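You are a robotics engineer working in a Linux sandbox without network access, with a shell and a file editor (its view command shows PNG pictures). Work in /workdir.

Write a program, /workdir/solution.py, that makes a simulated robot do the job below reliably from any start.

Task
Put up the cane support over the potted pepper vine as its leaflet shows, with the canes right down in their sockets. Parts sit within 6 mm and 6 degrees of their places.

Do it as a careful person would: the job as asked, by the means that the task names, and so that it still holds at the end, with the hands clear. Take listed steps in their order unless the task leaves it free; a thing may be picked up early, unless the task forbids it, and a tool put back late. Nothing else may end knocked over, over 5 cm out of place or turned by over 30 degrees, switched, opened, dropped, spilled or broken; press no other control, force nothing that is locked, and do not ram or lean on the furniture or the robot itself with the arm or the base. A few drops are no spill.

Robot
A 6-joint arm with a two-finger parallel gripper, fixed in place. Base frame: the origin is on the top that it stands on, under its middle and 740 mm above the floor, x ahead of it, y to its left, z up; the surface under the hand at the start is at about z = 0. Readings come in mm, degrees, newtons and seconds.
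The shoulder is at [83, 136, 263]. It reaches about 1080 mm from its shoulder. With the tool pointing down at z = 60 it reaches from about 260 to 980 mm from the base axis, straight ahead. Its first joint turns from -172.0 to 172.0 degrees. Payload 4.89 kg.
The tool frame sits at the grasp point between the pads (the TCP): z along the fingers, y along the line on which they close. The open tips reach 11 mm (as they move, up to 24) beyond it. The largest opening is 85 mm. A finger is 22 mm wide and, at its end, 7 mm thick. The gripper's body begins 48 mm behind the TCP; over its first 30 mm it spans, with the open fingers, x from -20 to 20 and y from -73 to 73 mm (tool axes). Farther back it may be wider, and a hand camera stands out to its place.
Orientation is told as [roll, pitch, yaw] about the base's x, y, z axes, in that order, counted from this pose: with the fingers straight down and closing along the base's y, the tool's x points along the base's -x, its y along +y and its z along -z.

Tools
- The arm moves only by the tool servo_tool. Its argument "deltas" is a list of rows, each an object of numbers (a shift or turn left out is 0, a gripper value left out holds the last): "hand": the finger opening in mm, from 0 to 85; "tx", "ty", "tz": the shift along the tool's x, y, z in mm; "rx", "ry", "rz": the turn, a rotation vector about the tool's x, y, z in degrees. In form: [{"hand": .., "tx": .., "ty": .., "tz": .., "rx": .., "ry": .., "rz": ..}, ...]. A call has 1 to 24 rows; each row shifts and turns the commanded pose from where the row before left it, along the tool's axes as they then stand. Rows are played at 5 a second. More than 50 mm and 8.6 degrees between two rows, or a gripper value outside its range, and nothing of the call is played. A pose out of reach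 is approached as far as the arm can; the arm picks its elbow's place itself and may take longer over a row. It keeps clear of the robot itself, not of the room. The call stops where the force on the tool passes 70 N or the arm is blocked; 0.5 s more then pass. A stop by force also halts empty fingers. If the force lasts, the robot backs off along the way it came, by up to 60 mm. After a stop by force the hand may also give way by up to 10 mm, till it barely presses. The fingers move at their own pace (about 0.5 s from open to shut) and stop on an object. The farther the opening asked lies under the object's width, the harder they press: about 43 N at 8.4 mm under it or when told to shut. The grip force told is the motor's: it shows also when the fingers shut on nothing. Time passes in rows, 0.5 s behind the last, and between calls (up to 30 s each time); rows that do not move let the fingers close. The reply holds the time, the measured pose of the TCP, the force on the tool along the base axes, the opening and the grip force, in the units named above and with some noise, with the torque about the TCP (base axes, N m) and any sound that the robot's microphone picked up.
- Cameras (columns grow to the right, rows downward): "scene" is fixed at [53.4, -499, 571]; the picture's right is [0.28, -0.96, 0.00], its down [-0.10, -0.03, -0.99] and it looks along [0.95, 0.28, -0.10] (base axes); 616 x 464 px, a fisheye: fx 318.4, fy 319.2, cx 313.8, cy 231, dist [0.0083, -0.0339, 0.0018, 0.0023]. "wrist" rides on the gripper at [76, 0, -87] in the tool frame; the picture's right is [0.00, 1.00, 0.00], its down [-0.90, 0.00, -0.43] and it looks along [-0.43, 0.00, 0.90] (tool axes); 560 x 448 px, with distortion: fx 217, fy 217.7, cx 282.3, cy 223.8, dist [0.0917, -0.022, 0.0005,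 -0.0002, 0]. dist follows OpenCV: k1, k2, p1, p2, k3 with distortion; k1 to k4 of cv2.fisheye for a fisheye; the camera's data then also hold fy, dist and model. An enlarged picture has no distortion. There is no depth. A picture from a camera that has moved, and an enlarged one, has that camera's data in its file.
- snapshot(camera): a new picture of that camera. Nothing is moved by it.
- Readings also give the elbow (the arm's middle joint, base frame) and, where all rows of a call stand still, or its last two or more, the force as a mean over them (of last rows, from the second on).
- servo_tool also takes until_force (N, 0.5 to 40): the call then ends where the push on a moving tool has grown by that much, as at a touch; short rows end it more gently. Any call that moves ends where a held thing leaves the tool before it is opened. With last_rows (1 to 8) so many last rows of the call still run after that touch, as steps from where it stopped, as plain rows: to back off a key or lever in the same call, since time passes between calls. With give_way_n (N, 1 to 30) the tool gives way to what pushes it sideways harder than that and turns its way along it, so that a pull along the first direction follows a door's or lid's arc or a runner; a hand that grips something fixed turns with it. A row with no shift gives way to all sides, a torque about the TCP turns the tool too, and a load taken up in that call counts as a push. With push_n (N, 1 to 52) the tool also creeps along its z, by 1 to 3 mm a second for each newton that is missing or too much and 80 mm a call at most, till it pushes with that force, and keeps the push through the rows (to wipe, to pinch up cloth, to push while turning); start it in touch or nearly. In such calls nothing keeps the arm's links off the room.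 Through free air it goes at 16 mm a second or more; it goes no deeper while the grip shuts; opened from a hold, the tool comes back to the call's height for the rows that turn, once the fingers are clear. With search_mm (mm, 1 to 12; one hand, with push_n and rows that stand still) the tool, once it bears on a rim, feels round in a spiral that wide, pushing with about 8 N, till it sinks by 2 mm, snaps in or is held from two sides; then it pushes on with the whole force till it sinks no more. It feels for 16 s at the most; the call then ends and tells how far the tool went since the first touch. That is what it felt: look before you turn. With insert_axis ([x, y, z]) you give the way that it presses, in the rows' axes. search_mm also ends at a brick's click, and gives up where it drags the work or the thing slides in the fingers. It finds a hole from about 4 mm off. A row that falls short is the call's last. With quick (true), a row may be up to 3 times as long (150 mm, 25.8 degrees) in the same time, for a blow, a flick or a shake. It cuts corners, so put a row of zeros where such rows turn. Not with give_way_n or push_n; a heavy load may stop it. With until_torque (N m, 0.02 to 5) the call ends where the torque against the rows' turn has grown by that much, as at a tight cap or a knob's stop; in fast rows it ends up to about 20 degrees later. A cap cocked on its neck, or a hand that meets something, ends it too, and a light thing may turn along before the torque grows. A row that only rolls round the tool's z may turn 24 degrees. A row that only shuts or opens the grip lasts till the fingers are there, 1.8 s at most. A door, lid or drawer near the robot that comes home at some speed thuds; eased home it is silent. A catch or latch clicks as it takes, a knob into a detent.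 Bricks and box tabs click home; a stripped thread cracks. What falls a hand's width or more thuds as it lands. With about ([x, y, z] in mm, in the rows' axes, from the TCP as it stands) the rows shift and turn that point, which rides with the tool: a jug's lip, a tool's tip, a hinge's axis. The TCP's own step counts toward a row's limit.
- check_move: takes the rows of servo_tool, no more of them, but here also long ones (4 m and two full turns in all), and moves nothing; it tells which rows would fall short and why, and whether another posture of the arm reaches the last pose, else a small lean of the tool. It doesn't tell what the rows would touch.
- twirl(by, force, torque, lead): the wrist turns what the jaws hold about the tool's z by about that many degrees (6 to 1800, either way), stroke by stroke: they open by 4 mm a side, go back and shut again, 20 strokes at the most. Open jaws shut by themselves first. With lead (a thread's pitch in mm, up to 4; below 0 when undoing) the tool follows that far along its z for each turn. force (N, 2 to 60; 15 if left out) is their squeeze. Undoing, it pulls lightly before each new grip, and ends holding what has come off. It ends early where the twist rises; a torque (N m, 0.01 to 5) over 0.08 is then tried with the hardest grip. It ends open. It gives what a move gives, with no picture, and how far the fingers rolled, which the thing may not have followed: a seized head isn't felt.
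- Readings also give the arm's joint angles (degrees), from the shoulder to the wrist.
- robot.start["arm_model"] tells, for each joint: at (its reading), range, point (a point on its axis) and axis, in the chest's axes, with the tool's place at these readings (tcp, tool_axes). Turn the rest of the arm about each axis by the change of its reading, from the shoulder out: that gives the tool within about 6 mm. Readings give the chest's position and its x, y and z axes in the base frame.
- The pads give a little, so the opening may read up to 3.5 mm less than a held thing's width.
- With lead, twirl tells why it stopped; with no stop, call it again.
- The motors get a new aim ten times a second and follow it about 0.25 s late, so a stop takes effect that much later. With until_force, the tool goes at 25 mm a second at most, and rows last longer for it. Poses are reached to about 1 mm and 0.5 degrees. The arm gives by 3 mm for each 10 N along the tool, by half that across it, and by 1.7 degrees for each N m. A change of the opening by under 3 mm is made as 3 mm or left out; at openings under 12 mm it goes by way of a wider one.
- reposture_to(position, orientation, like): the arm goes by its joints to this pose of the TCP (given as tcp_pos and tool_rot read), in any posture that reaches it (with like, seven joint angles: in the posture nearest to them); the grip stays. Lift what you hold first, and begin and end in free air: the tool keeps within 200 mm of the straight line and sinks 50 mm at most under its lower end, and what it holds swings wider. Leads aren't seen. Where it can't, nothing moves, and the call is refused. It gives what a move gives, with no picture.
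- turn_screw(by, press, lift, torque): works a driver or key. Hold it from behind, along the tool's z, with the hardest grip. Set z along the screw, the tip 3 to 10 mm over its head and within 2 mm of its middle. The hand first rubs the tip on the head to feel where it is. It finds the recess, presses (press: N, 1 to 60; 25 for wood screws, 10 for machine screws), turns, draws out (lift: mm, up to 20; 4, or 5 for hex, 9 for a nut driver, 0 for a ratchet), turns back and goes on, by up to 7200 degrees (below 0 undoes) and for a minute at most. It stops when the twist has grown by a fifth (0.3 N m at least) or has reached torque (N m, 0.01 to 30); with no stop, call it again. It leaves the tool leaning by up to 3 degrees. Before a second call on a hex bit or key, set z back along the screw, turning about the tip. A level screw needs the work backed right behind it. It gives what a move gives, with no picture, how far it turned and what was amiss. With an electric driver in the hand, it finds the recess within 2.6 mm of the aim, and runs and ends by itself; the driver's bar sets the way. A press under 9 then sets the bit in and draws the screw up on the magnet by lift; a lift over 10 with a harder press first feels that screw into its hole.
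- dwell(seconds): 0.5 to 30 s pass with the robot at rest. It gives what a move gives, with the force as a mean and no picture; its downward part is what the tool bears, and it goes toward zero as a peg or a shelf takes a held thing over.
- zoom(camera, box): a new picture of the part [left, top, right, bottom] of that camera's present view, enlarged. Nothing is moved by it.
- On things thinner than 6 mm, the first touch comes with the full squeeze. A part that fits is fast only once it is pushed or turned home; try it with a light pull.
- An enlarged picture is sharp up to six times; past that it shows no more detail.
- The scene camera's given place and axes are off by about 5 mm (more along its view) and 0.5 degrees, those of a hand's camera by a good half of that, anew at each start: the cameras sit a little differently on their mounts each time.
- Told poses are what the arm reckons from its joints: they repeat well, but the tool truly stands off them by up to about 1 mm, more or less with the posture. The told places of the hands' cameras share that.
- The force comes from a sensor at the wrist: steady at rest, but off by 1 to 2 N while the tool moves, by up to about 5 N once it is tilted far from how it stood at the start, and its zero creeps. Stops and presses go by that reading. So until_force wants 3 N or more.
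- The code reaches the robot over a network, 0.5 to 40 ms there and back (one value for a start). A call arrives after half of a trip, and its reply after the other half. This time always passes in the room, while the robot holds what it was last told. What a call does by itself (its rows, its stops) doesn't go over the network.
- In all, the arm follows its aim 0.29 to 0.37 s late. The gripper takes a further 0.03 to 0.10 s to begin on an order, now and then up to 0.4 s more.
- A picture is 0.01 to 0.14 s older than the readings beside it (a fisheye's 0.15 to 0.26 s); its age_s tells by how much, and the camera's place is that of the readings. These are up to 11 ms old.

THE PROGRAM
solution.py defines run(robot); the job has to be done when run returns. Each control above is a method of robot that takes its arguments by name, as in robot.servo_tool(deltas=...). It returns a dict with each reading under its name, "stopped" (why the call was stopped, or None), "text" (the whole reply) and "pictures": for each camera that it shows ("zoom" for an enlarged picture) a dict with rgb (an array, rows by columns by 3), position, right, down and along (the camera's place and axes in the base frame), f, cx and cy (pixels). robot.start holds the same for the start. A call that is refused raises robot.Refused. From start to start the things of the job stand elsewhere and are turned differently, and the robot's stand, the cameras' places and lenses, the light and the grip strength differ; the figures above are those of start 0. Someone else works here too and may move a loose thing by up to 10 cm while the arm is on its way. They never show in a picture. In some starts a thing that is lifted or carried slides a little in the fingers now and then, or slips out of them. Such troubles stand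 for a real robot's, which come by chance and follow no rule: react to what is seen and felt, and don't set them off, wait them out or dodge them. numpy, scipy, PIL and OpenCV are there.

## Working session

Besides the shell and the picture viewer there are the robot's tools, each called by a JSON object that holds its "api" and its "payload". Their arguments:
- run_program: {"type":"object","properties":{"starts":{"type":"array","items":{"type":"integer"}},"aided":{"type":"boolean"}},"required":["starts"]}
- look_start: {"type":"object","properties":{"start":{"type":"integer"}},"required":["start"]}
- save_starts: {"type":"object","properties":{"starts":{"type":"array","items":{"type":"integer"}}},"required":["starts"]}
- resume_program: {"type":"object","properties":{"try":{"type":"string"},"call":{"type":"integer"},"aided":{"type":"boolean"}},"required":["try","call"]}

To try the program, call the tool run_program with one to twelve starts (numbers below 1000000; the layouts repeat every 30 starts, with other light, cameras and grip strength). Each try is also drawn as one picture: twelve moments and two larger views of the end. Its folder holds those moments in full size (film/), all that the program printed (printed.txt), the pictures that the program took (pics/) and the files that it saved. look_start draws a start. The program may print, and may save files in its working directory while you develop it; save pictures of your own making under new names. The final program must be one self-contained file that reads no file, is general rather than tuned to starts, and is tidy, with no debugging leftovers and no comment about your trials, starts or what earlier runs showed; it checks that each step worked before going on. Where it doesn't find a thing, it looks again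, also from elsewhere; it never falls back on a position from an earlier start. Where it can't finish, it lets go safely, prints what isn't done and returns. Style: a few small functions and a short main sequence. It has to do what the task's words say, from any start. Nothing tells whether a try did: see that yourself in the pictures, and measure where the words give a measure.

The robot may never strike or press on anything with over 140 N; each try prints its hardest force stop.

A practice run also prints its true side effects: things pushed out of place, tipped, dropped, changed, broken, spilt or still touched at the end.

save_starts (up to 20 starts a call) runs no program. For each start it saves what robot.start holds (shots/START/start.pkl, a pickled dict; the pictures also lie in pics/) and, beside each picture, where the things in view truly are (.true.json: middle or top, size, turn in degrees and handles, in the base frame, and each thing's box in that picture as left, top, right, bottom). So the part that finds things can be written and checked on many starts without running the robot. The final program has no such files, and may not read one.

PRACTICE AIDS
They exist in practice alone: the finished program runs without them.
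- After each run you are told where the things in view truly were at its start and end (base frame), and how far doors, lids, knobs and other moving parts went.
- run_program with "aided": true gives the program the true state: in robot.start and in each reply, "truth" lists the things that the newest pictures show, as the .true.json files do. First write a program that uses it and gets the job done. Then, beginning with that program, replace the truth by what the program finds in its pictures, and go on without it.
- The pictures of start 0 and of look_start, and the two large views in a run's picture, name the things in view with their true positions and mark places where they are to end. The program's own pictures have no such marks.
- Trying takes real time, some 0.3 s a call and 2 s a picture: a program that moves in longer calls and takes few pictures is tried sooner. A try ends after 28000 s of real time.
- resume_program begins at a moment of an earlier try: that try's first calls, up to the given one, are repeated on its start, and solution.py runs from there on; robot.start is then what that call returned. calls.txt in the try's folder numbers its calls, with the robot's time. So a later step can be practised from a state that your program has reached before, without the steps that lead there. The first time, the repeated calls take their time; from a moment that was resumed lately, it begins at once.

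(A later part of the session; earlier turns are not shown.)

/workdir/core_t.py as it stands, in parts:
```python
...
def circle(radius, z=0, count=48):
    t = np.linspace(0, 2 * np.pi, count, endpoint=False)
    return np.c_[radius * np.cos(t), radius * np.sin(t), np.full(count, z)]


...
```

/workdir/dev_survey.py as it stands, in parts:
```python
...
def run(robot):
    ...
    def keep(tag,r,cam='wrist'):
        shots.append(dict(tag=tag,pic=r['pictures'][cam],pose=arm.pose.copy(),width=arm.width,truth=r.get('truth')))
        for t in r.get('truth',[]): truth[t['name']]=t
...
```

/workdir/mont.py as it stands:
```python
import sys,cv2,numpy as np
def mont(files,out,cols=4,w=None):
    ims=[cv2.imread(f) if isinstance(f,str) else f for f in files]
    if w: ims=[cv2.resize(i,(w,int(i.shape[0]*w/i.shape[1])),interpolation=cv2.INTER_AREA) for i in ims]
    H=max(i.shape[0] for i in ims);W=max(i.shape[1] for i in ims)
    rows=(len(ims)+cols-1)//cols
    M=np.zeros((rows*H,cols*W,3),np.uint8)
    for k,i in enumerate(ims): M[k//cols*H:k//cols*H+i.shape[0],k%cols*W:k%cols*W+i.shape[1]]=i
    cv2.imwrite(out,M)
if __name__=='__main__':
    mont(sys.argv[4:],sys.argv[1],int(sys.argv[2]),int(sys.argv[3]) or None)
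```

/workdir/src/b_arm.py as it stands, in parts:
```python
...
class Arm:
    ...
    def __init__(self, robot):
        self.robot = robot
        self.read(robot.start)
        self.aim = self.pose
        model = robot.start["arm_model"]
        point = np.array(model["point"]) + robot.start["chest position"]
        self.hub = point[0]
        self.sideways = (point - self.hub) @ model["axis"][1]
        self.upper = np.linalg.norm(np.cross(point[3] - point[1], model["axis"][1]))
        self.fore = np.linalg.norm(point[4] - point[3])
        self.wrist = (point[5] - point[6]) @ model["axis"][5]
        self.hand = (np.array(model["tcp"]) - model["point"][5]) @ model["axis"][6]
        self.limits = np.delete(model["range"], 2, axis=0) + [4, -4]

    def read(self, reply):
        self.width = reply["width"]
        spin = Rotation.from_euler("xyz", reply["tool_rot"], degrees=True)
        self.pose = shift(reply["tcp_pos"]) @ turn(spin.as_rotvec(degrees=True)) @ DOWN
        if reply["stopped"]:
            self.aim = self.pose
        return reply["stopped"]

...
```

View /workdir/pics/m1.png

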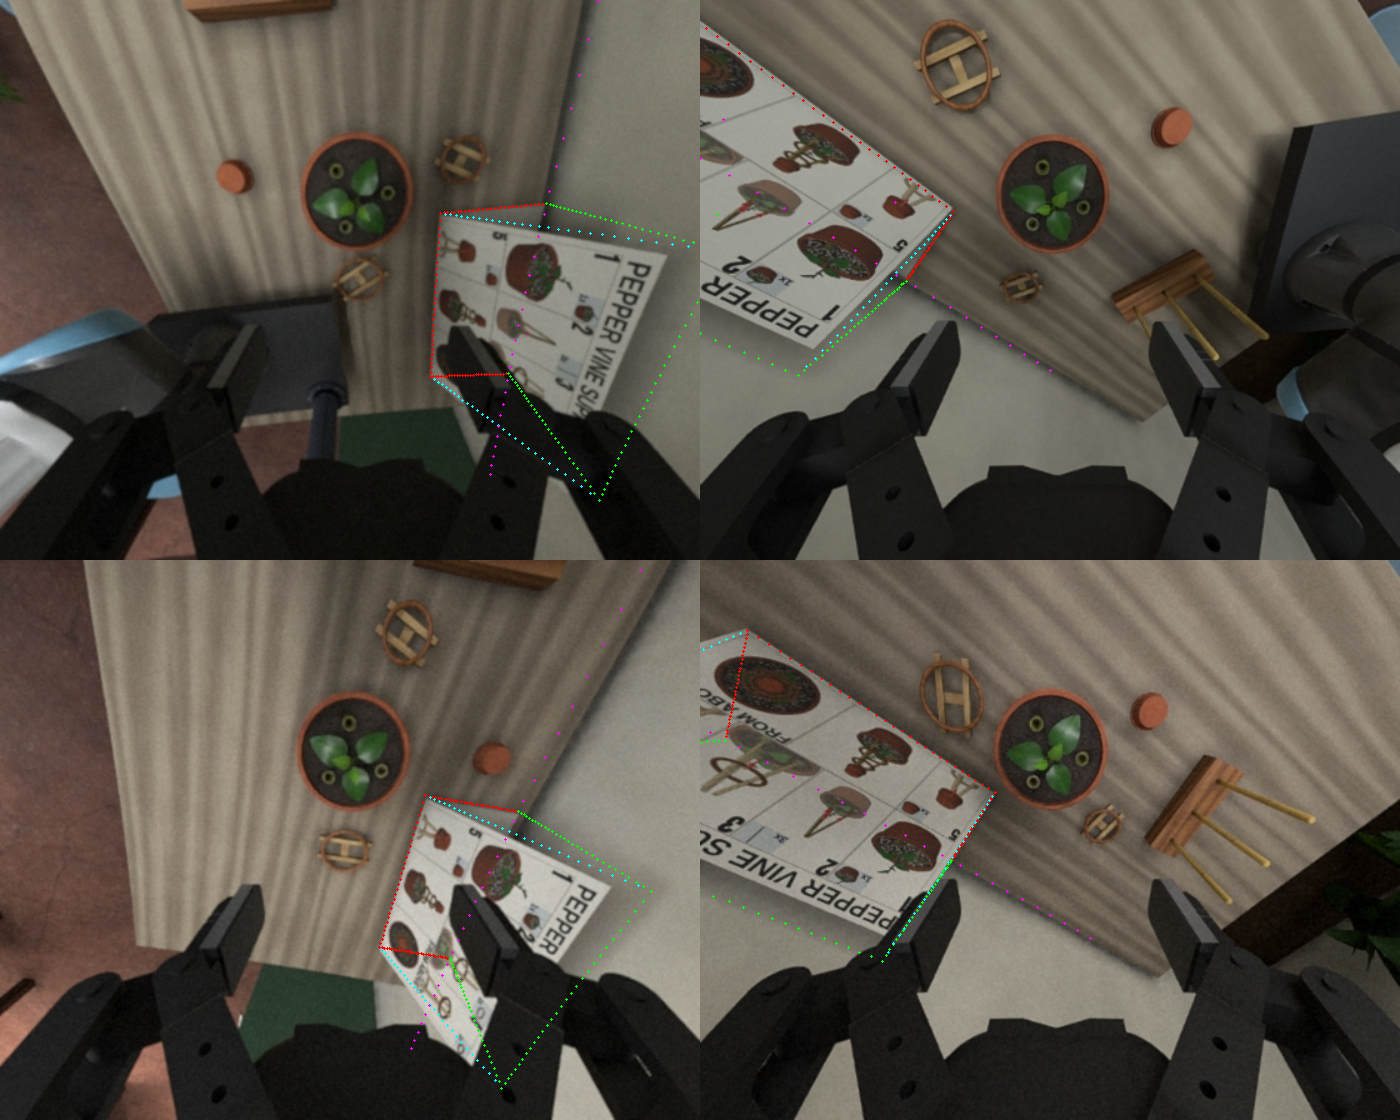

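```bash
cd /workdir; cat > ch_t.py <<'E'
import pickle,cv2,numpy as np
from mont import mont
S=pickle.load(open('runs/020_start121/shots.pkl','rb'))
S2=pickle.load(open('runs/010_start27/shots.pkl','rb'))
print([s['tag'] for s in S2])
ims=[]
for pic,ref in ((S[3]['pic'],S[3]['pic']),(S[5]['pic'],S[3]['pic']),(S2[4]['pic'],S2[4]['pic']),(S2[5]['pic'],S2[4]['pic'])):
    white=np.median(ref['rgb'][:250].reshape(-1,3),0);print(white)
    I=cv2.GaussianBlur((pic['rgb']/white).astype(np.float32),(0,0),.7)
    R,G,B=I.transpose(2,0,1);s=(R+G+B)/3+.25
    red=(R-G)/s; yel=(np.minimum(R,G)-B)/s
    ims+=[pic['rgb'][...,::-1].copy()]+[cv2.cvtColor(np.clip(100+c*400,0,255).astype(np.uint8),cv2.COLOR_GRAY2BGR) for c in (red,yel)]
mont(ims,'pics/m1.png',3,430)
E
python3 ch_t.py
```

```text
['hoverfull0', 'hover0', 'hoverfull1', 'hover1', 'hoverfull2', 'hover2', 'end', 'endz']
[102.  92.  78.]
[102.  92.  78.]
[132. 118.  97.]
[132. 118.  97.]
```

View /workdir/pics/m1.png

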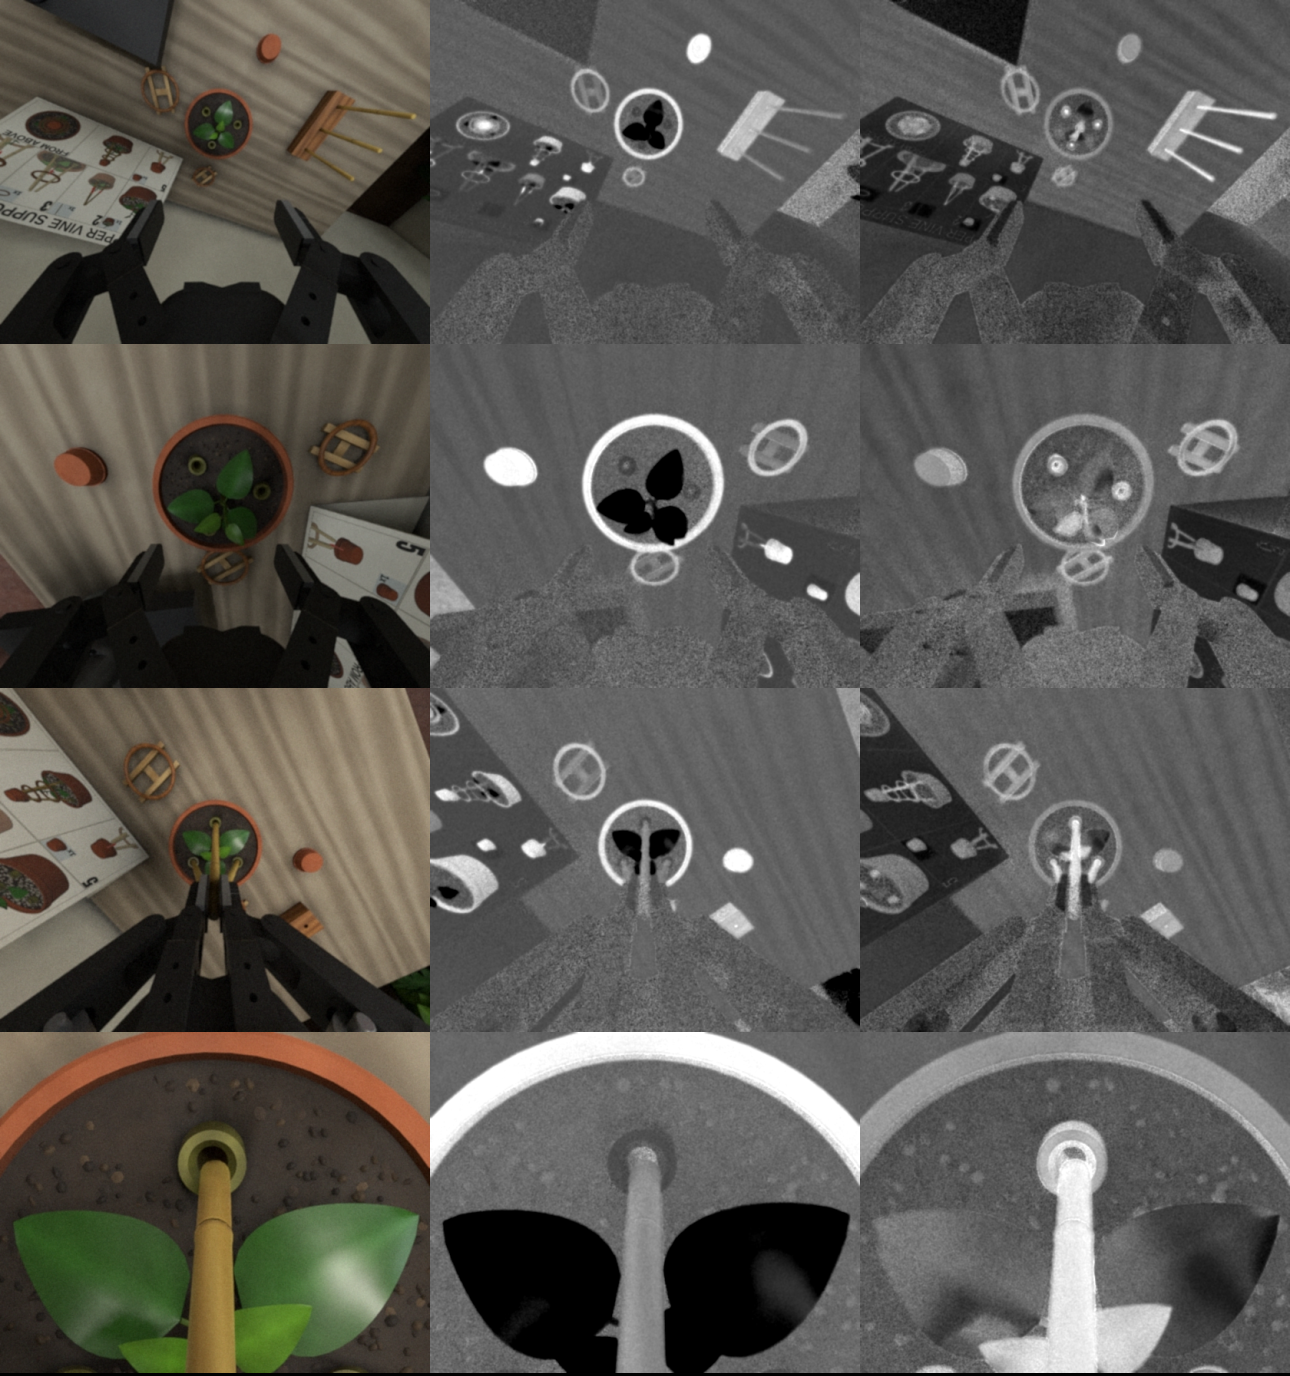

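```bash
cd /workdir; cat > src/a_core.py <<'E'
"""Puts up the cane support over the pepper vine: three canes, large hoop, small hoop, cap.

Lengths are in mm, angles in degrees, poses are 4 x 4 matrices in the base frame.
"""
from dataclasses import dataclass
from itertools import product

import cv2
import numpy as np
from scipy.ndimage import gaussian_filter1d
from scipy.spatial.distance import cdist
from scipy.spatial.transform import Rotation

X, Y, Z = np.eye(3)
inv = np.linalg.inv


class Trouble(Exception):
    """A step didn't go as it should."""


# ---------------------------------------------------------------- geometry

def unit(v):
    return v / (np.linalg.norm(v, axis=-1, keepdims=True) + 1e-12)


def heading(angle):
    angle = np.radians(angle)
    return np.stack([np.cos(angle), np.sin(angle), 0 * angle], -1)


def bearing(v):
    return np.degrees(np.arctan2(v[1], v[0]))


def angle_between(a, b):
    return np.degrees(np.arccos(np.clip(unit(a) @ unit(b), -1, 1)))


def shift(v):
    pose = np.eye(4)
    pose[:3, 3] = v
    return pose


def turn(rotvec):
    pose = np.eye(4)
    pose[:3, :3] = Rotation.from_rotvec(rotvec, degrees=True).as_matrix()
    return pose


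def rotvec(pose):
    return Rotation.from_matrix(pose[:3, :3]).as_rotvec(degrees=True)


def apply(pose, points):
    return np.asarray(points, float) @ pose[:3, :3].T + pose[:3, 3]


def apart(a, b):
    return np.linalg.norm(a[:3, 3] - b[:3, 3])


DOWN = turn(180 * Y)  # the tool's axes with the fingers straight down
MIN_BEND = 20  # of the elbow


def upright(position, yaw):
    return shift(position) @ turn(yaw * Z) @ DOWN
E
cat > src/c_model.py <<'E'


# ---------------------------------------------------------------- shapes of the things

RED, WARM, PALE = range(3)  # how much redder, warmer or paler than the table a pixel is


def edge(points, face, other_face, radius=0):
    """Outline rows: points on an edge and the normals of its two faces, or a tube's axis."""
    points, a, b, r = np.broadcast_arrays(points, face, other_face, np.reshape(radius, (-1, 1)))
    return np.r_[np.stack([points, a, b, r], 1), np.stack([points, b, a, r], 1)].astype(float)


def ring(radius, z, end=1, wall=(1, 0), tube=0, count=24):
    """A round edge between an end face (up or down) and a wall (normal: outward, upward)."""
    out = heading(np.arange(count) * 360 / count)
    return edge(radius * out + z * Z, end * Z, wall[0] * out + wall[1] * Z, tube)


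def rod(start, end, radius, count):
    across = unit(np.cross(np.subtract(end, start), [0.3, 0.5, 0.8]))
    return edge(np.linspace(start, end, count), across,
                unit(np.cross(across, np.subtract(end, start))), radius)


def sheet(width, height):
    """The border of a thin card that rises along z from the x axis."""
    corners = np.array([[-1, 0, 0], [1, 0, 0], [1, 0, 1], [-1, 0, 1], [-1, 0, 0]])
    corners = corners * [width / 2, 0, height]
    return np.concatenate([edge(np.linspace(a, b, 10)[1:-1], -Y, Y + 0.2 * out)[:8]
                           for a, b, out in zip(corners, corners[1:], (-Z, X, Z, -X))])


def placed(pose, outline):
    moved = outline.copy()
    moved[:, :3] = outline[:, :3] @ pose[:3, :3].T
    moved[:, 0] += pose[:3, 3]
    return moved


@dataclass(eq=False)
class Kind:
    name: str
    outline: np.ndarray
    colour: int
    contrast: float  # the least that a true edge shows
    solids: list     # boxes (pose, 3 half sizes) and cylinders (pose, radius and half height)


SOCKETS = [turn(120 * k * Z) @ shift([49.7, 0, 83.8]) @ turn(-12 * Y) for k in range(3)]
SOCKET_DEPTH = 55
MOUTH = np.r_[ring(10.4, 0, count=16), ring(7.2, 0, wall=(-0.2, -1), count=16)[:16]]
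RIM = ring(89.5, 80.5, count=48)[:48]
SLANT = shift(-96 * Y) @ turn(-27 * X)

POT_RIM = Kind("pot", RIM[::2], RED, 0.2, [])
POT = Kind("pot", np.concatenate([RIM] + [placed(s, MOUTH) for s in SOCKETS]), WARM, 0.1,
           [(shift(42 * Z), (93, 42)), (shift(125 * Z), (20, 42))])
CANE = Kind("cane", np.r_[rod(-105 * Z, 105 * Z, 4.5, 14), ring(4.5, 115, count=8),
                          ring(4.5, -115, end=-1, count=8)], WARM, 0.15, [(np.eye(4), (5, 115))])
LARGE = Kind("large hoop", ring(47.5, 0, tube=3.5), RED, 0.08, [(np.eye(4), (51, 3.5))])
SMALL = Kind("small hoop", ring(34.5, 0, tube=3.5), RED, 0.08, [(np.eye(4), (38, 3.5))])
CAP = Kind("cap", np.r_[ring(22, 16.5, wall=(1, 0.4)), ring(29.5, -16.5, end=-1),
                        ring(29.5, -8.5, wall=(1, -1), count=12)], RED, 0.2,
           [(np.eye(4), (30, 17))])
HOLDER = Kind("holder", None, WARM, 0, [(shift(23 * Z), (33, 98, 23))])
LEAFLET = Kind("leaflet", placed(SLANT, sheet(420, 297)), PALE, 0.2,
               [(SLANT @ shift([0, 30, 150]), (225, 42, 165)),
                (shift(200 * Y), (2000, 110, 2000))])  # the wall behind it


def rest_kind(spread, length):
    bars = [shift([x, 0, 6]) for x in (-spread, spread)]
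    line = rod([0, -length, 3], [0, length, 3], 4.8, 8)
    return Kind("rest", np.concatenate([placed(bar, line) for bar in bars]), WARM, 0.12,
                [(bar, (5, length + 4, 6)) for bar in bars])


RESTS = {LARGE: rest_kind(22, 54), SMALL: rest_kind(16, 41)}


def beads(start, end, radius):
    """Balls (x, y, z, radius) that fill a rounded bar."""
    count = int(np.linalg.norm(np.subtract(end, start)) / radius) + 2
    return np.c_[np.linspace(start, end, count), np.full(count, radius)]


def hand_shape(opening):
    """The gripper and its camera as balls in the tool frame."""
    h = opening / 2
    tip = np.sqrt(57.2 ** 2 - (h - 5) ** 2) - 33
    knuckle, bend, hinge = [h + 9.5, tip - 45], [h + 29.5, tip - 50], [58 + h / 3, -65 - h / 2]
    finger = np.concatenate(
        [beads([x, h + 3.5, tip - 34], [x, h + 3.5, tip - 3.5], 3.5) for x in (-7.5, 0, 7.5)]
        + [beads([x, *knuckle], [x, 13, -79], 6) for x in (-13, 0, 13)]
        + [beads([0, *a], [0, *b], 7.5) for a, b in (([h + 7, tip - 13], knuckle), (knuckle, bend),
                                                     (bend, hinge), (hinge, [32, -85]))])
    return np.r_[finger, finger * [1, -1, 1, 1], beads([0, -15, -71], [0, 15, -71], 20),
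                 beads([-42, 0, -103], [85, 0, -101], 21), beads(-125 * Z, -200 * Z, 42)]
E
cat > src/d_see.py <<'E'


# ---------------------------------------------------------------- seeing

class Camera:
    """The wrist camera: where it sits on the tool, and how it renders the table's colour."""

    def __init__(self, arm):
        self.arm = arm
        told = arm.robot.start["pictures"]["wrist"]
        axes = Rotation.from_matrix(np.c_[told["right"], told["down"], told["along"]])
        self.mount = inv(arm.pose) @ shift(told["position"]) @ turn(axes.as_rotvec(degrees=True))
        self.lens, self.white = told, None

    def look(self, at=None, span=100):
        """A whole picture, or an enlarged one of so many mm around a point."""
        robot, lens = self.arm.robot, self.lens
        self.arm.read(robot.dwell(seconds=0.5))
        if at is None:
            return View(self, robot.snapshot(camera="wrist")["pictures"]["wrist"])
        point = apply(inv(self.arm.pose @ self.mount), at)
        size = np.array(lens["rgb"].shape[1::-1])
        half = size / 2 * np.clip(span * lens["f"] / point[2] / size[1], 1 / 6, 1)
        middle = np.clip(lens["f"] * point[:2] / point[2] + [lens["cx"], lens["cy"]],
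                         half, size - half)
        box = np.r_[np.ceil(middle - half), middle + half].astype(int).tolist()
        return View(self, robot.zoom(camera="wrist", box=box)["pictures"]["zoom"])


class View:
    """One picture, undistorted and split into colours, with the gripper blanked out."""

    def __init__(self, camera, picture):
        self.camera, self.tool, self.f = camera, camera.arm.pose, picture["f"]
        self.matrix = np.array([[self.f, 0, picture["cx"]],
                                [0, picture.get("fy", self.f), picture["cy"]], [0, 0, 1]])
        rgb = cv2.GaussianBlur(picture["rgb"].astype(np.float32), (0, 0), 0.6)
        if "dist" in picture:
            maps = cv2.initUndistortRectifyMap(self.matrix, picture["dist"], None, self.matrix,
                                               rgb.shape[1::-1], cv2.CV_32FC1)
            rgb = cv2.remap(rgb, *maps, cv2.INTER_LINEAR, borderValue=(np.nan,) * 3)
        self.rgb, self.hidden = rgb, np.zeros(rgb.shape[:2], np.uint8)
        balls = hand_shape(camera.arm.width)
        for point, radius in zip(apply(inv(camera.mount), balls[:, :3]), balls[:, 3]):
            if point[2] > 2 * radius:
                middle = np.round(self.pixels(point)).astype(int).tolist()
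                cv2.circle(self.hidden, middle, int(self.f * radius / point[2]), 1, -1)
        if camera.white is None:
            camera.white = np.nanmedian(rgb[self.hidden == 0], axis=0)
        self.balance()

    def balance(self):
        r, g, b = (self.rgb / self.camera.white).transpose(2, 0, 1)
        layers = np.maximum(r - g, 0), np.maximum(r - b, 0), b
        self.colours = np.where(self.hidden, np.nan, layers).astype(np.float32)

    def pixels(self, points):
        uvw = points @ self.matrix.T.astype(points.dtype)
        return uvw[..., :2] / np.maximum(uvw[..., 2:], 1)

    def sample(self, colour, points):
        uv = np.clip(self.pixels(points), -9, 9999).astype(np.float32)
        return cv2.remap(self.colours[colour], uv, None, cv2.INTER_LINEAR, borderValue=np.nan)

    def silhouette(self, outline, poses):
        """For each pose: outline points and outward directions in the camera's frame (or nan)."""
        local = (inv(self.tool @ self.camera.mount) @ poses).astype(np.float32)
        points, a, b = (outline[:, k].astype(np.float32) @ local[:, :3, :3].transpose(0, 2, 1)
                        for k in range(3))
        points += local[:, None, :3, 3]
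        toward_a, toward_b = (np.einsum("...k,...k", points, n)[..., None] for n in (a, b))
        radius = outline[:, 3, :1].astype(np.float32)
        out = unit(a * toward_b - b * toward_a)
        out *= np.where((radius > 0) | ((toward_a < 0) & (toward_b > 0)), 1, np.float32("nan"))
        return points + radius * out, np.nan_to_num(out), np.isfinite(out[..., 0])


def match(views, kind, poses, gap=3.0):
    """How much of the outline shows at each of the poses, from -1 to 1."""
    total = count = 0
    for view in views:
        points, out, shown = view.silhouette(kind.outline, np.reshape(poses, (-1, 4, 4)))
        points = np.nan_to_num(points)
        step = (view.sample(kind.colour, points - gap * out)
                - view.sample(kind.colour, points + gap * out))
        shown &= np.isfinite(step)
        total += np.where(shown, np.clip(step / kind.contrast, -1, 1), 0).sum(1)
        count += shown.sum(1)
    return total / np.maximum(count, len(kind.outline) / 4)


def grid(around, reach, step, turns=(np.eye(4),)):
    """Poses spread over a level disc around a point, in each of the turns."""
    ticks = np.arange(-(reach // step), reach // step + 1) * step
    places = np.array([(x, y, 0) for x, y in product(ticks, ticks) if np.hypot(x, y) <= reach])
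    poses = np.repeat(np.array(turns, np.float32), len(places), axis=0)
    poses[:, :3, 3] += np.tile(places + around, (len(turns), 1))
    return poses


def spins(span, step):
    return [turn(angle * Z) for angle in np.arange(0, span, step)]


def search(views, kind, poses, gap=3.0, count=1, spacing=25):
    """The best matching few of the poses."""
    scores = np.concatenate([match(views, kind, poses[k:k + 2000], gap)
                             for k in range(0, len(poses), 2000)])
    best = []
    for _ in range(count):
        best.append(poses[scores.argmax()].astype(float))
        scores[np.linalg.norm(poses[:, :3, 3] - best[-1][:3, 3], axis=1) < spacing] = -1
    return best


def misses(view, kind, pose, window):
    """How far outward the picture's edges lie from the outline, and what would move them."""
    points, out, shown = (a[0] for a in view.silhouette(kind.outline, pose[None]))
    points, out = points[shown].astype(float), out[shown].astype(float)
    pixel = np.linalg.norm(points, axis=1) / view.f
    ticks = np.linspace(-1, 1, 41)
    offsets = ticks * np.maximum(window, 2.5 * pixel)[:, None]
    if not len(points):
        return np.empty((0, 14))
    profile = view.sample(kind.colour, points[:, None] + offsets[..., None] * out[:, None])
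    fall = np.nan_to_num(-gaussian_filter1d(profile, 2, order=1, mode="nearest"))
    peak = 1 + (fall * (1 - 0.5 * ticks ** 2))[:, 1:-1].argmax(1)
    near = np.where(np.abs(np.arange(41) - peak[:, None]) <= 6, np.maximum(fall, 0), 0)
    miss = (near ** 2 * offsets).sum(1) / ((near ** 2).sum(1) + 1e-12)
    good = (near.sum(1) > 0.6 * kind.contrast) & np.isfinite(profile[:, 8:-8]).all(1)
    back = inv(pose) @ view.tool @ view.camera.mount
    own_points, own_out = apply(back, points), out @ back[:3, :3].T
    return np.c_[own_out, np.radians(np.cross(own_points, own_out)),
                 -out, -np.radians(np.cross(points, out)), miss, 0.3 + 0.6 * pixel][good]


def refine(views, kind, pose, slack, windows=(6, 4, 3, 2, 2), mount_slack=(0,) * 6):
    """Fits the pose, and if asked the camera's mount, to the edges in the pictures.

    slack: how far the pose may well be off along and about its own axes.
    """
    slack, total, camera = np.r_[slack, mount_slack], np.zeros(12), views[0].camera
    for window in windows:
        rows = np.concatenate([misses(view, kind, pose, window) for view in views])
        effect, miss, noise = rows[:, :12] * slack, rows[:, 12], rows[:, 13]
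        step = np.zeros(12)
        for spread in (1, 0.5, 0.25, 0.12):
            left = (miss - effect @ step) / np.maximum(noise, spread * window)
            weight = effect.T / noise ** 2 / (1 + left ** 2)
            step = np.linalg.solve(weight @ effect + np.eye(12), weight @ miss - total)
        total += step
        step *= slack
        pose = pose @ shift(step[:3]) @ turn(step[3:6])
        camera.mount = camera.mount @ shift(step[6:9]) @ turn(step[9:])
    return pose
E
cat > devlib.py <<'E'
import pickle,glob,time,importlib,sys
exec(''.join(open(f).read() for f in sorted(glob.glob('/workdir/src/*.py'))))
from mont import mont
class Fake: pass
def load(path):
    S=pickle.load(open(path,'rb'))
    arm=Fake(); arm.robot=Fake(); arm.robot.start={'pictures':{'wrist':S[0]['pic']}}; arm.pose=S[0]['pose']
    cam=Camera(arm); V=[]
    for s in S:
        arm.pose,arm.width=s['pose'],s['width']; v=View(cam,s['pic']); v.tag=s['tag']; v.truth=s.get('truth') or []; v.pic=s['pic']; V.append(v)
    return cam,V
def tru(V,name):
    out={}
    for v in V:
        for t in v.truth:
            if name in t['name']: out[tuple(np.round(np.array(t['centre'])/8))]=t
    return list(out.values())
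def draw(v,items,k=1,mask=True):
    im=np.nan_to_num(v.rgb)[...,::-1].copy()
    if mask: im[v.hidden>0]=im[v.hidden>0]*.7+[50,0,0]
    im=cv2.resize(np.clip(im,0,255).astype(np.uint8),None,fx=k,fy=k,interpolation=cv2.INTER_CUBIC)
    for kind,pose in items:
        if kind.outline is None: continue
        p,o,sh=v.silhouette(kind.outline,pose[None])
        for u,w in (v.pixels(p[0][sh[0]])+.5)*k-.5:
            if abs(u)+abs(w)<5000: cv2.circle(im,(int(round(u)),int(round(w))),1,(255,255,0),-1)
    return im
def fmt(P): return str(np.round(P[:3,3],1).tolist())+' yaw %.1f tilt %.1f'%(bearing(P[:3,0]),angle_between(P[:3,2],Z))
E
cat > t1.py <<'E'
from devlib import *
np.set_printoptions(precision=2,suppress=True)
for run in sorted(glob.glob('runs/020*')):
    cam,V=load(run+'/shots.pkl'); H=[v for v in V if v.tag=='high']; L=[v for v in V if v.tag=='low']
    cam.white=np.nanmedian(np.concatenate([v.rgb[v.hidden==0] for v in H]),axis=0)
    for v in V: v.balance()
    t0=time.time()
    p,=search(V[1:2],POT_RIM,grid(V[1].tool[:3,3]*[1,1,0],650,5),gap=4); s=match(V[1:2],POT_RIM,p,4)
    T=tru(V,'pot')[0]; print(run,'pot',fmt(p),s,T['centre'],T['yaw'],round(time.time()-t0,1))
    m0=cam.mount.copy()
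    p=refine(H+L,POT_RIM,p,[8,8,0,0,0,0],(10,8,6,4),[3,3,3,.6,.6,.6])
    p,=search(L,POT,grid(p[:3,3],0,1,spins(120,2)),gap=1.6)
    p=refine(H+L,POT,p,[3,3,0,0,0,3],(3,2,2,1.5,1.5),[3,3,3,.6,.6,.6])
    d=inv(m0)@cam.mount
    print('  pot',fmt(p),(T['yaw']+90)%120,match(L,POT,p,1.6),'mount',d[:3,3],rotvec(d),cam.mount[:3,3],[np.median(abs(misses(v,POT,p,1.5)[:,12])).round(2) for v in H+L])
    items=[(POT,p)]; c=p[:3,3]
    t0=time.time()
    q,=search(H,LEAFLET,grid(c,600,25,spins(360,6)),gap=22); q=refine(H,LEAFLET,q,[30,30,0,0,0,6],(30,20,12,8,6))
    T=tru(V,'leaflet')[0]; print('  leaflet',fmt(q),match(H,LEAFLET,q,5),T['centre'],T['yaw'],round(time.time()-t0,1)); items.append((LEAFLET,q))
    for kind,z,n,name in ((CANE,120,4,'bamboo'),(LARGE,15.5,2,'large r'),(SMALL,15.5,2,'small r'),(CAP,16.5,2,'cap')):
        t0=time.time()
        for i,q in enumerate(search(H,kind,grid(c+z*Z,480,4),count=n,gap=3.5)):
            q=refine(H+L,kind,q,[4,4,0,0,0,0]); T=min(tru(V,name),key=lambda t:np.linalg.norm(t['centre']-q[:3,3]))
            print('  ',kind.name,fmt(q),match(H,kind,q),(q[:3,3]-T['centre']),round(time.time()-t0,1))
            if i<n-1:
                items.append((kind,q))
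                if kind in RESTS:
                    r,=search(H+L,RESTS[kind],grid(q[:3,3]*[1,1,0],0,1,spins(180,4)));print('     rest',fmt(r),T['yaw']%180,match(H+L,RESTS[kind],r)); items.append((RESTS[kind],r))
    if '121' in run: mont([draw(v,items,1.25) for v in (H[1],L[0])],'pics/m1.png',2,700)
E
python3 t1.py
```

```text
runs/020_start120 pot [467.7, -354.9, 0.0] yaw 0.0 tilt 0.0 [0.95] [468.0, -354.0, 84.0] -180.0 0.3
  pot [467.9, -354.2, 0.0] yaw 32.9 tilt 0.0 30.0 [0.46] mount [-1.58  3.42  3.74] [0.09 0.2  0.12] [ 72.8   -0.98 -83.99] [np.float64(1.44), np.float64(1.1), np.float64(1.4), np.float64(0.24), np.float64(0.18), np.float64(0.2)]
  leaflet [392.7, -134.8, 0.0] yaw -174.5 tilt 0.0 [-0.39] [214.0, -583.0, 133.0] 180.0 1.7
   cane [755.1, -352.2, 120.0] yaw 0.0 tilt 0.0 [0.67] [-6.86 -0.19  0.  ] 1.3
   cane [745.5, -289.6, 120.0] yaw 0.0 tilt 0.0 [0.64] [-5.51 -1.58  0.  ] 1.4
   cane [809.1, -209.6, 120.0] yaw 0.0 tilt 0.0 [0.51] [68.05 14.42  0.  ] 1.4
   cane [840.2, -202.1, 120.0] yaw 0.0 tilt 0.0 [0.46] [99.18 21.86  0.  ] 1.4
   large hoop [291.1, -384.4, 15.5] yaw 0.0 tilt 0.0 [0.97] [ 3.1   0.58 -0.5 ] 1.0
     rest [291.1, -384.4, 0.0] yaw 28.0 tilt 0.0 29.0 [0.76]
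   large hoop [654.5, -410.0, 15.5] yaw 0.0 tilt 0.0 [0.18] [366.52 -25.03  -0.5 ] 1.0
   small hoop [640.1, -414.5, 15.5] yaw 0.0 tilt 0.0 [0.95] [-2.91  1.46 -0.5 ] 0.9
     rest [640.1, -414.5, 0.0] yaw 176.0 tilt 0.0 174.0 [0.64]
   small hoop [303.0, -377.5, 15.5] yaw 0.0 tilt 0.0 [0.34] [-339.98   38.52   -0.5 ] 0.9
   cap [570.2, -209.6, 16.5] yaw 0.0 tilt 0.0 [0.92] [-1.78 -2.64 -0.5 ] 2.3
   cap [756.6, -214.2, 16.5] yaw 0.0 tilt 0.0 [0.29] [184.56  -7.19  -0.5 ] 2.3
runs/020_start121 pot [331.2, -284.3, 0.0] yaw 0.0 tilt 0.0 [0.99] [329.0, -287.0, 84.0] -179.0 0.3
  pot [328.8, -286.5, 0.0] yaw 14.3 tilt 0.0 31.0 [0.45] mount [-1.4  -2.01 -2.67] [-0.03  0.1   0.14] [ 78.47  -1.71 -87.74] [np.float64(1.1), np.float64(0.98), np.float64(1.03), np.float64(0.17), np.float64(0.15), np.float64(0.19)]
  leaflet [387.4, -502.6, 0.0] yaw -3.8 tilt 0.0 [0.89] [50.0, -530.0, 133.0] 177.0 1.4
   cane [603.6, -127.0, 120.0] yaw 0.0 tilt 0.0 [0.65] [-5.38 -3.98  0.  ] 1.2
   cane [599.6, -254.1, 120.0] yaw 0.0 tilt 0.0 [0.6] [-4.41 -1.15  0.  ] 1.2
   cane [708.5, -184.3, 120.0] yaw 0.0 tilt 0.0 [0.58] [101.48   3.74   0.  ] 1.2
   cane [744.7, -182.9, 120.0] yaw 0.0 tilt 0.0 [0.55] [137.74   5.12   0.  ] 1.2
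   large hoop [150.9, -272.8, 15.5] yaw 0.0 tilt 0.0 [0.98] [ 2.88  1.23 -0.5 ] 0.9
     rest [150.9, -272.8, 0.0] yaw 28.0 tilt 0.0 29.0 [0.75]
   large hoop [367.9, -472.6, 15.5] yaw 0.0 tilt 0.0 [0.16] [ 219.95 -198.56   -0.5 ] 0.9
   small hoop [353.0, -474.6, 15.5] yaw 0.0 tilt 0.0 [0.94] [-1.03  3.37 -0.5 ] 0.9
     rest [353.0, -474.6, 0.0] yaw 152.0 tilt 0.0 151.0 [0.65]
   small hoop [161.7, -264.3, 15.5] yaw 0.0 tilt 0.0 [0.34] [-192.34  213.75   -0.5 ] 0.9
   cap [378.1, -76.2, 16.5] yaw 0.0 tilt 0.0 [0.96] [ 0.07 -2.16 -0.5 ] 2.2
   cap [623.1, -110.4, 16.5] yaw 0.0 tilt 0.0 [0.32] [245.08 -36.38  -0.5 ] 2.2
runs/020_start126 pot [504.0, -168.0, 0.0] yaw 0.0 tilt 0.0 [1.] [507.0, -165.0, 84.0] -49.0 0.3
  pot [506.9, -165.0, 0.0] yaw 43.2 tilt 0.0 41.0 [0.47] mount [0.02 0.59 4.19] [-0.36  0.27  0.11] [ 73.66  -1.19 -82.37] [np.float64(1.35), np.float64(1.4), np.float64(1.35), np.float64(0.17), np.float64(0.24), np.float64(0.22)]
  leaflet [684.0, -13.3, 0.0] yaw 136.7 tilt 0.0 [0.83] [912.0, -246.0, 133.0] -47.0 1.5
   cane [309.2, 46.1, 120.0] yaw 0.0 tilt 0.0 [0.63] [ 5.2  -3.87  0.  ] 1.1
   cane [253.5, 17.4, 120.0] yaw 0.0 tilt 0.0 [0.63] [ 7.48 -3.58  0.  ] 1.1
   cane [365.8, 75.0, 120.0] yaw 0.0 tilt 0.0 [0.56] [ 3.84 -4.97  0.  ] 1.2
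   cane [280.5, 162.3, 120.0] yaw 0.0 tilt 0.0 [0.46] [-23.48 112.35   0.  ] 1.2
   large hoop [624.8, -355.3, 15.5] yaw 0.0 tilt 0.0 [0.99] [-3.17  1.74 -0.5 ] 0.8
     rest [624.8, -355.3, 0.0] yaw 104.0 tilt 0.0 103.0 [0.75]
   large hoop [912.1, -95.7, 15.5] yaw 0.0 tilt 0.0 [0.23] [284.07 261.34  -0.5 ] 0.9
   small hoop [597.7, 16.8, 15.5] yaw 0.0 tilt 0.0 [0.95] [-0.31 -3.17 -0.5 ] 0.9
     rest [597.7, 16.8, 0.0] yaw 104.0 tilt 0.0 104.0 [0.68]
   small hoop [624.5, -341.0, 15.5] yaw 0.0 tilt 0.0 [0.35] [  26.53 -361.01   -0.5 ] 0.9
   cap [302.2, -238.4, 16.5] yaw 0.0 tilt 0.0 [0.94] [ 2.23  2.6  -0.5 ] 2.0
   cap [363.0, 96.6, 16.5] yaw 0.0 tilt 0.0 [0.26] [ 63.04 337.56  -0.5 ] 2.0
runs/020_start129 pot [309.4, -481.1, 0.0] yaw 0.0 tilt 0.0 [1.] [310.0, -483.0, 84.0] -100.0 0.3
  pot [309.6, -482.9, 0.0] yaw 6.1 tilt 0.0 110.0 [0.46] mount [-1.31  1.85  1.23] [0.27 0.04 0.1 ] [ 75.    -1.81 -85.38] [np.float64(1.12), np.float64(1.07), np.float64(1.18), np.float64(0.19), np.float64(0.2), np.float64(0.13)]
  leaflet [288.7, -146.0, 0.0] yaw 137.8 tilt 0.0 [0.] [580.0, -741.0, 133.0] -87.0 1.4
   cane [488.3, -191.4, 120.0] yaw 0.0 tilt 0.0 [0.61] [-3.68 -7.38  0.  ] 1.1
   cane [425.0, -194.9, 120.0] yaw 0.0 tilt 0.0 [0.63] [-1.95 -6.91  0.  ] 1.1
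   cane [352.7, -87.5, 120.0] yaw 0.0 tilt 0.0 [0.58] [-10.3  105.46   0.  ] 1.1
   cane [361.6, -199.4, 120.0] yaw 0.0 tilt 0.0 [0.53] [-1.44 -6.37  0.  ] 1.1
   large hoop [338.7, -685.0, 15.5] yaw 0.0 tilt 0.0 [0.99] [-1.31  2.99 -0.5 ] 0.9
     rest [338.7, -685.0, 0.0] yaw 96.0 tilt 0.0 94.0 [0.75]
   large hoop [553.7, -727.3, 15.5] yaw 0.0 tilt 0.0 [0.15] [213.66 -39.28  -0.5 ] 0.9
   small hoop [350.3, -303.2, 15.5] yaw 0.0 tilt 0.0 [0.94] [-0.67 -2.24 -0.5 ] 0.8
     rest [350.3, -303.2, 0.0] yaw 72.0 tilt 0.0 72.0 [0.58]
   small hoop [340.3, -671.1, 15.5] yaw 0.0 tilt 0.0 [0.32] [ -10.7  -370.11   -0.5 ] 0.8
   cap [558.4, -440.3, 16.5] yaw 0.0 tilt 0.0 [0.87] [-2.57 -1.28 -0.5 ] 2.0
   cap [354.3, -177.7, 16.5] yaw 0.0 tilt 0.0 [0.26] [-206.72  261.27   -0.5 ] 2.1
```

```bash
cd /workdir; cat > t2.py <<'E'
from devlib import *
np.set_printoptions(precision=2,suppress=True)
cam,V=load('runs/020_start126/shots.pkl'); H=[v for v in V if v.tag=='high']; L=[v for v in V if v.tag=='low']
p=shift([507,-165,0])@turn(41*Z)
RIMK=Kind('r',RIM,RED,.2,[])
for v in H+L: print([np.median(misses(v,k,p,5)[:,12]).round(2) for k in (RIMK,Kind('r',RIM,WARM,.2,[]))])
p=refine(H+L,POT,p,[3,3,0,0,0,3],(6,4,3,2,2,1.5,1.5),[3,3,3,.6,.6,.6])
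for v in H+L: print([np.median(misses(v,k,p,3)[:,12]).round(2) for k in (RIMK,Kind('r',RIM,WARM,.2,[]))])
ims=[]
for v,k in ((H[0],6),(L[0],2.8)):
    im=draw(v,[(POT,p)],k); u,w=(v.pixels(apply(inv(v.tool@cam.mount),p[:3,3]+80*Z))*k).astype(int); ims.append(im[w-330:w+330,u-330:u+330])
mont(ims,'pics/m1.png',2,660)
E
python3 t2.py
```

```text
[np.float64(1.23), np.float64(1.6)]
[np.float64(0.89), np.float64(1.83)]
[np.float64(0.58), np.float64(1.16)]
[np.float64(1.09), np.float64(1.09)]
[np.float64(1.29), np.float64(1.27)]
[np.float64(1.04), np.float64(1.09)]
[np.float64(1.13), np.float64(1.17)]
[np.float64(1.13), np.float64(1.18)]
[np.float64(1.08), np.float64(1.18)]
[np.float64(-0.06), np.float64(-0.06)]
[np.float64(-0.08), np.float64(-0.11)]
[np.float64(-0.13), np.float64(-0.14)]
```

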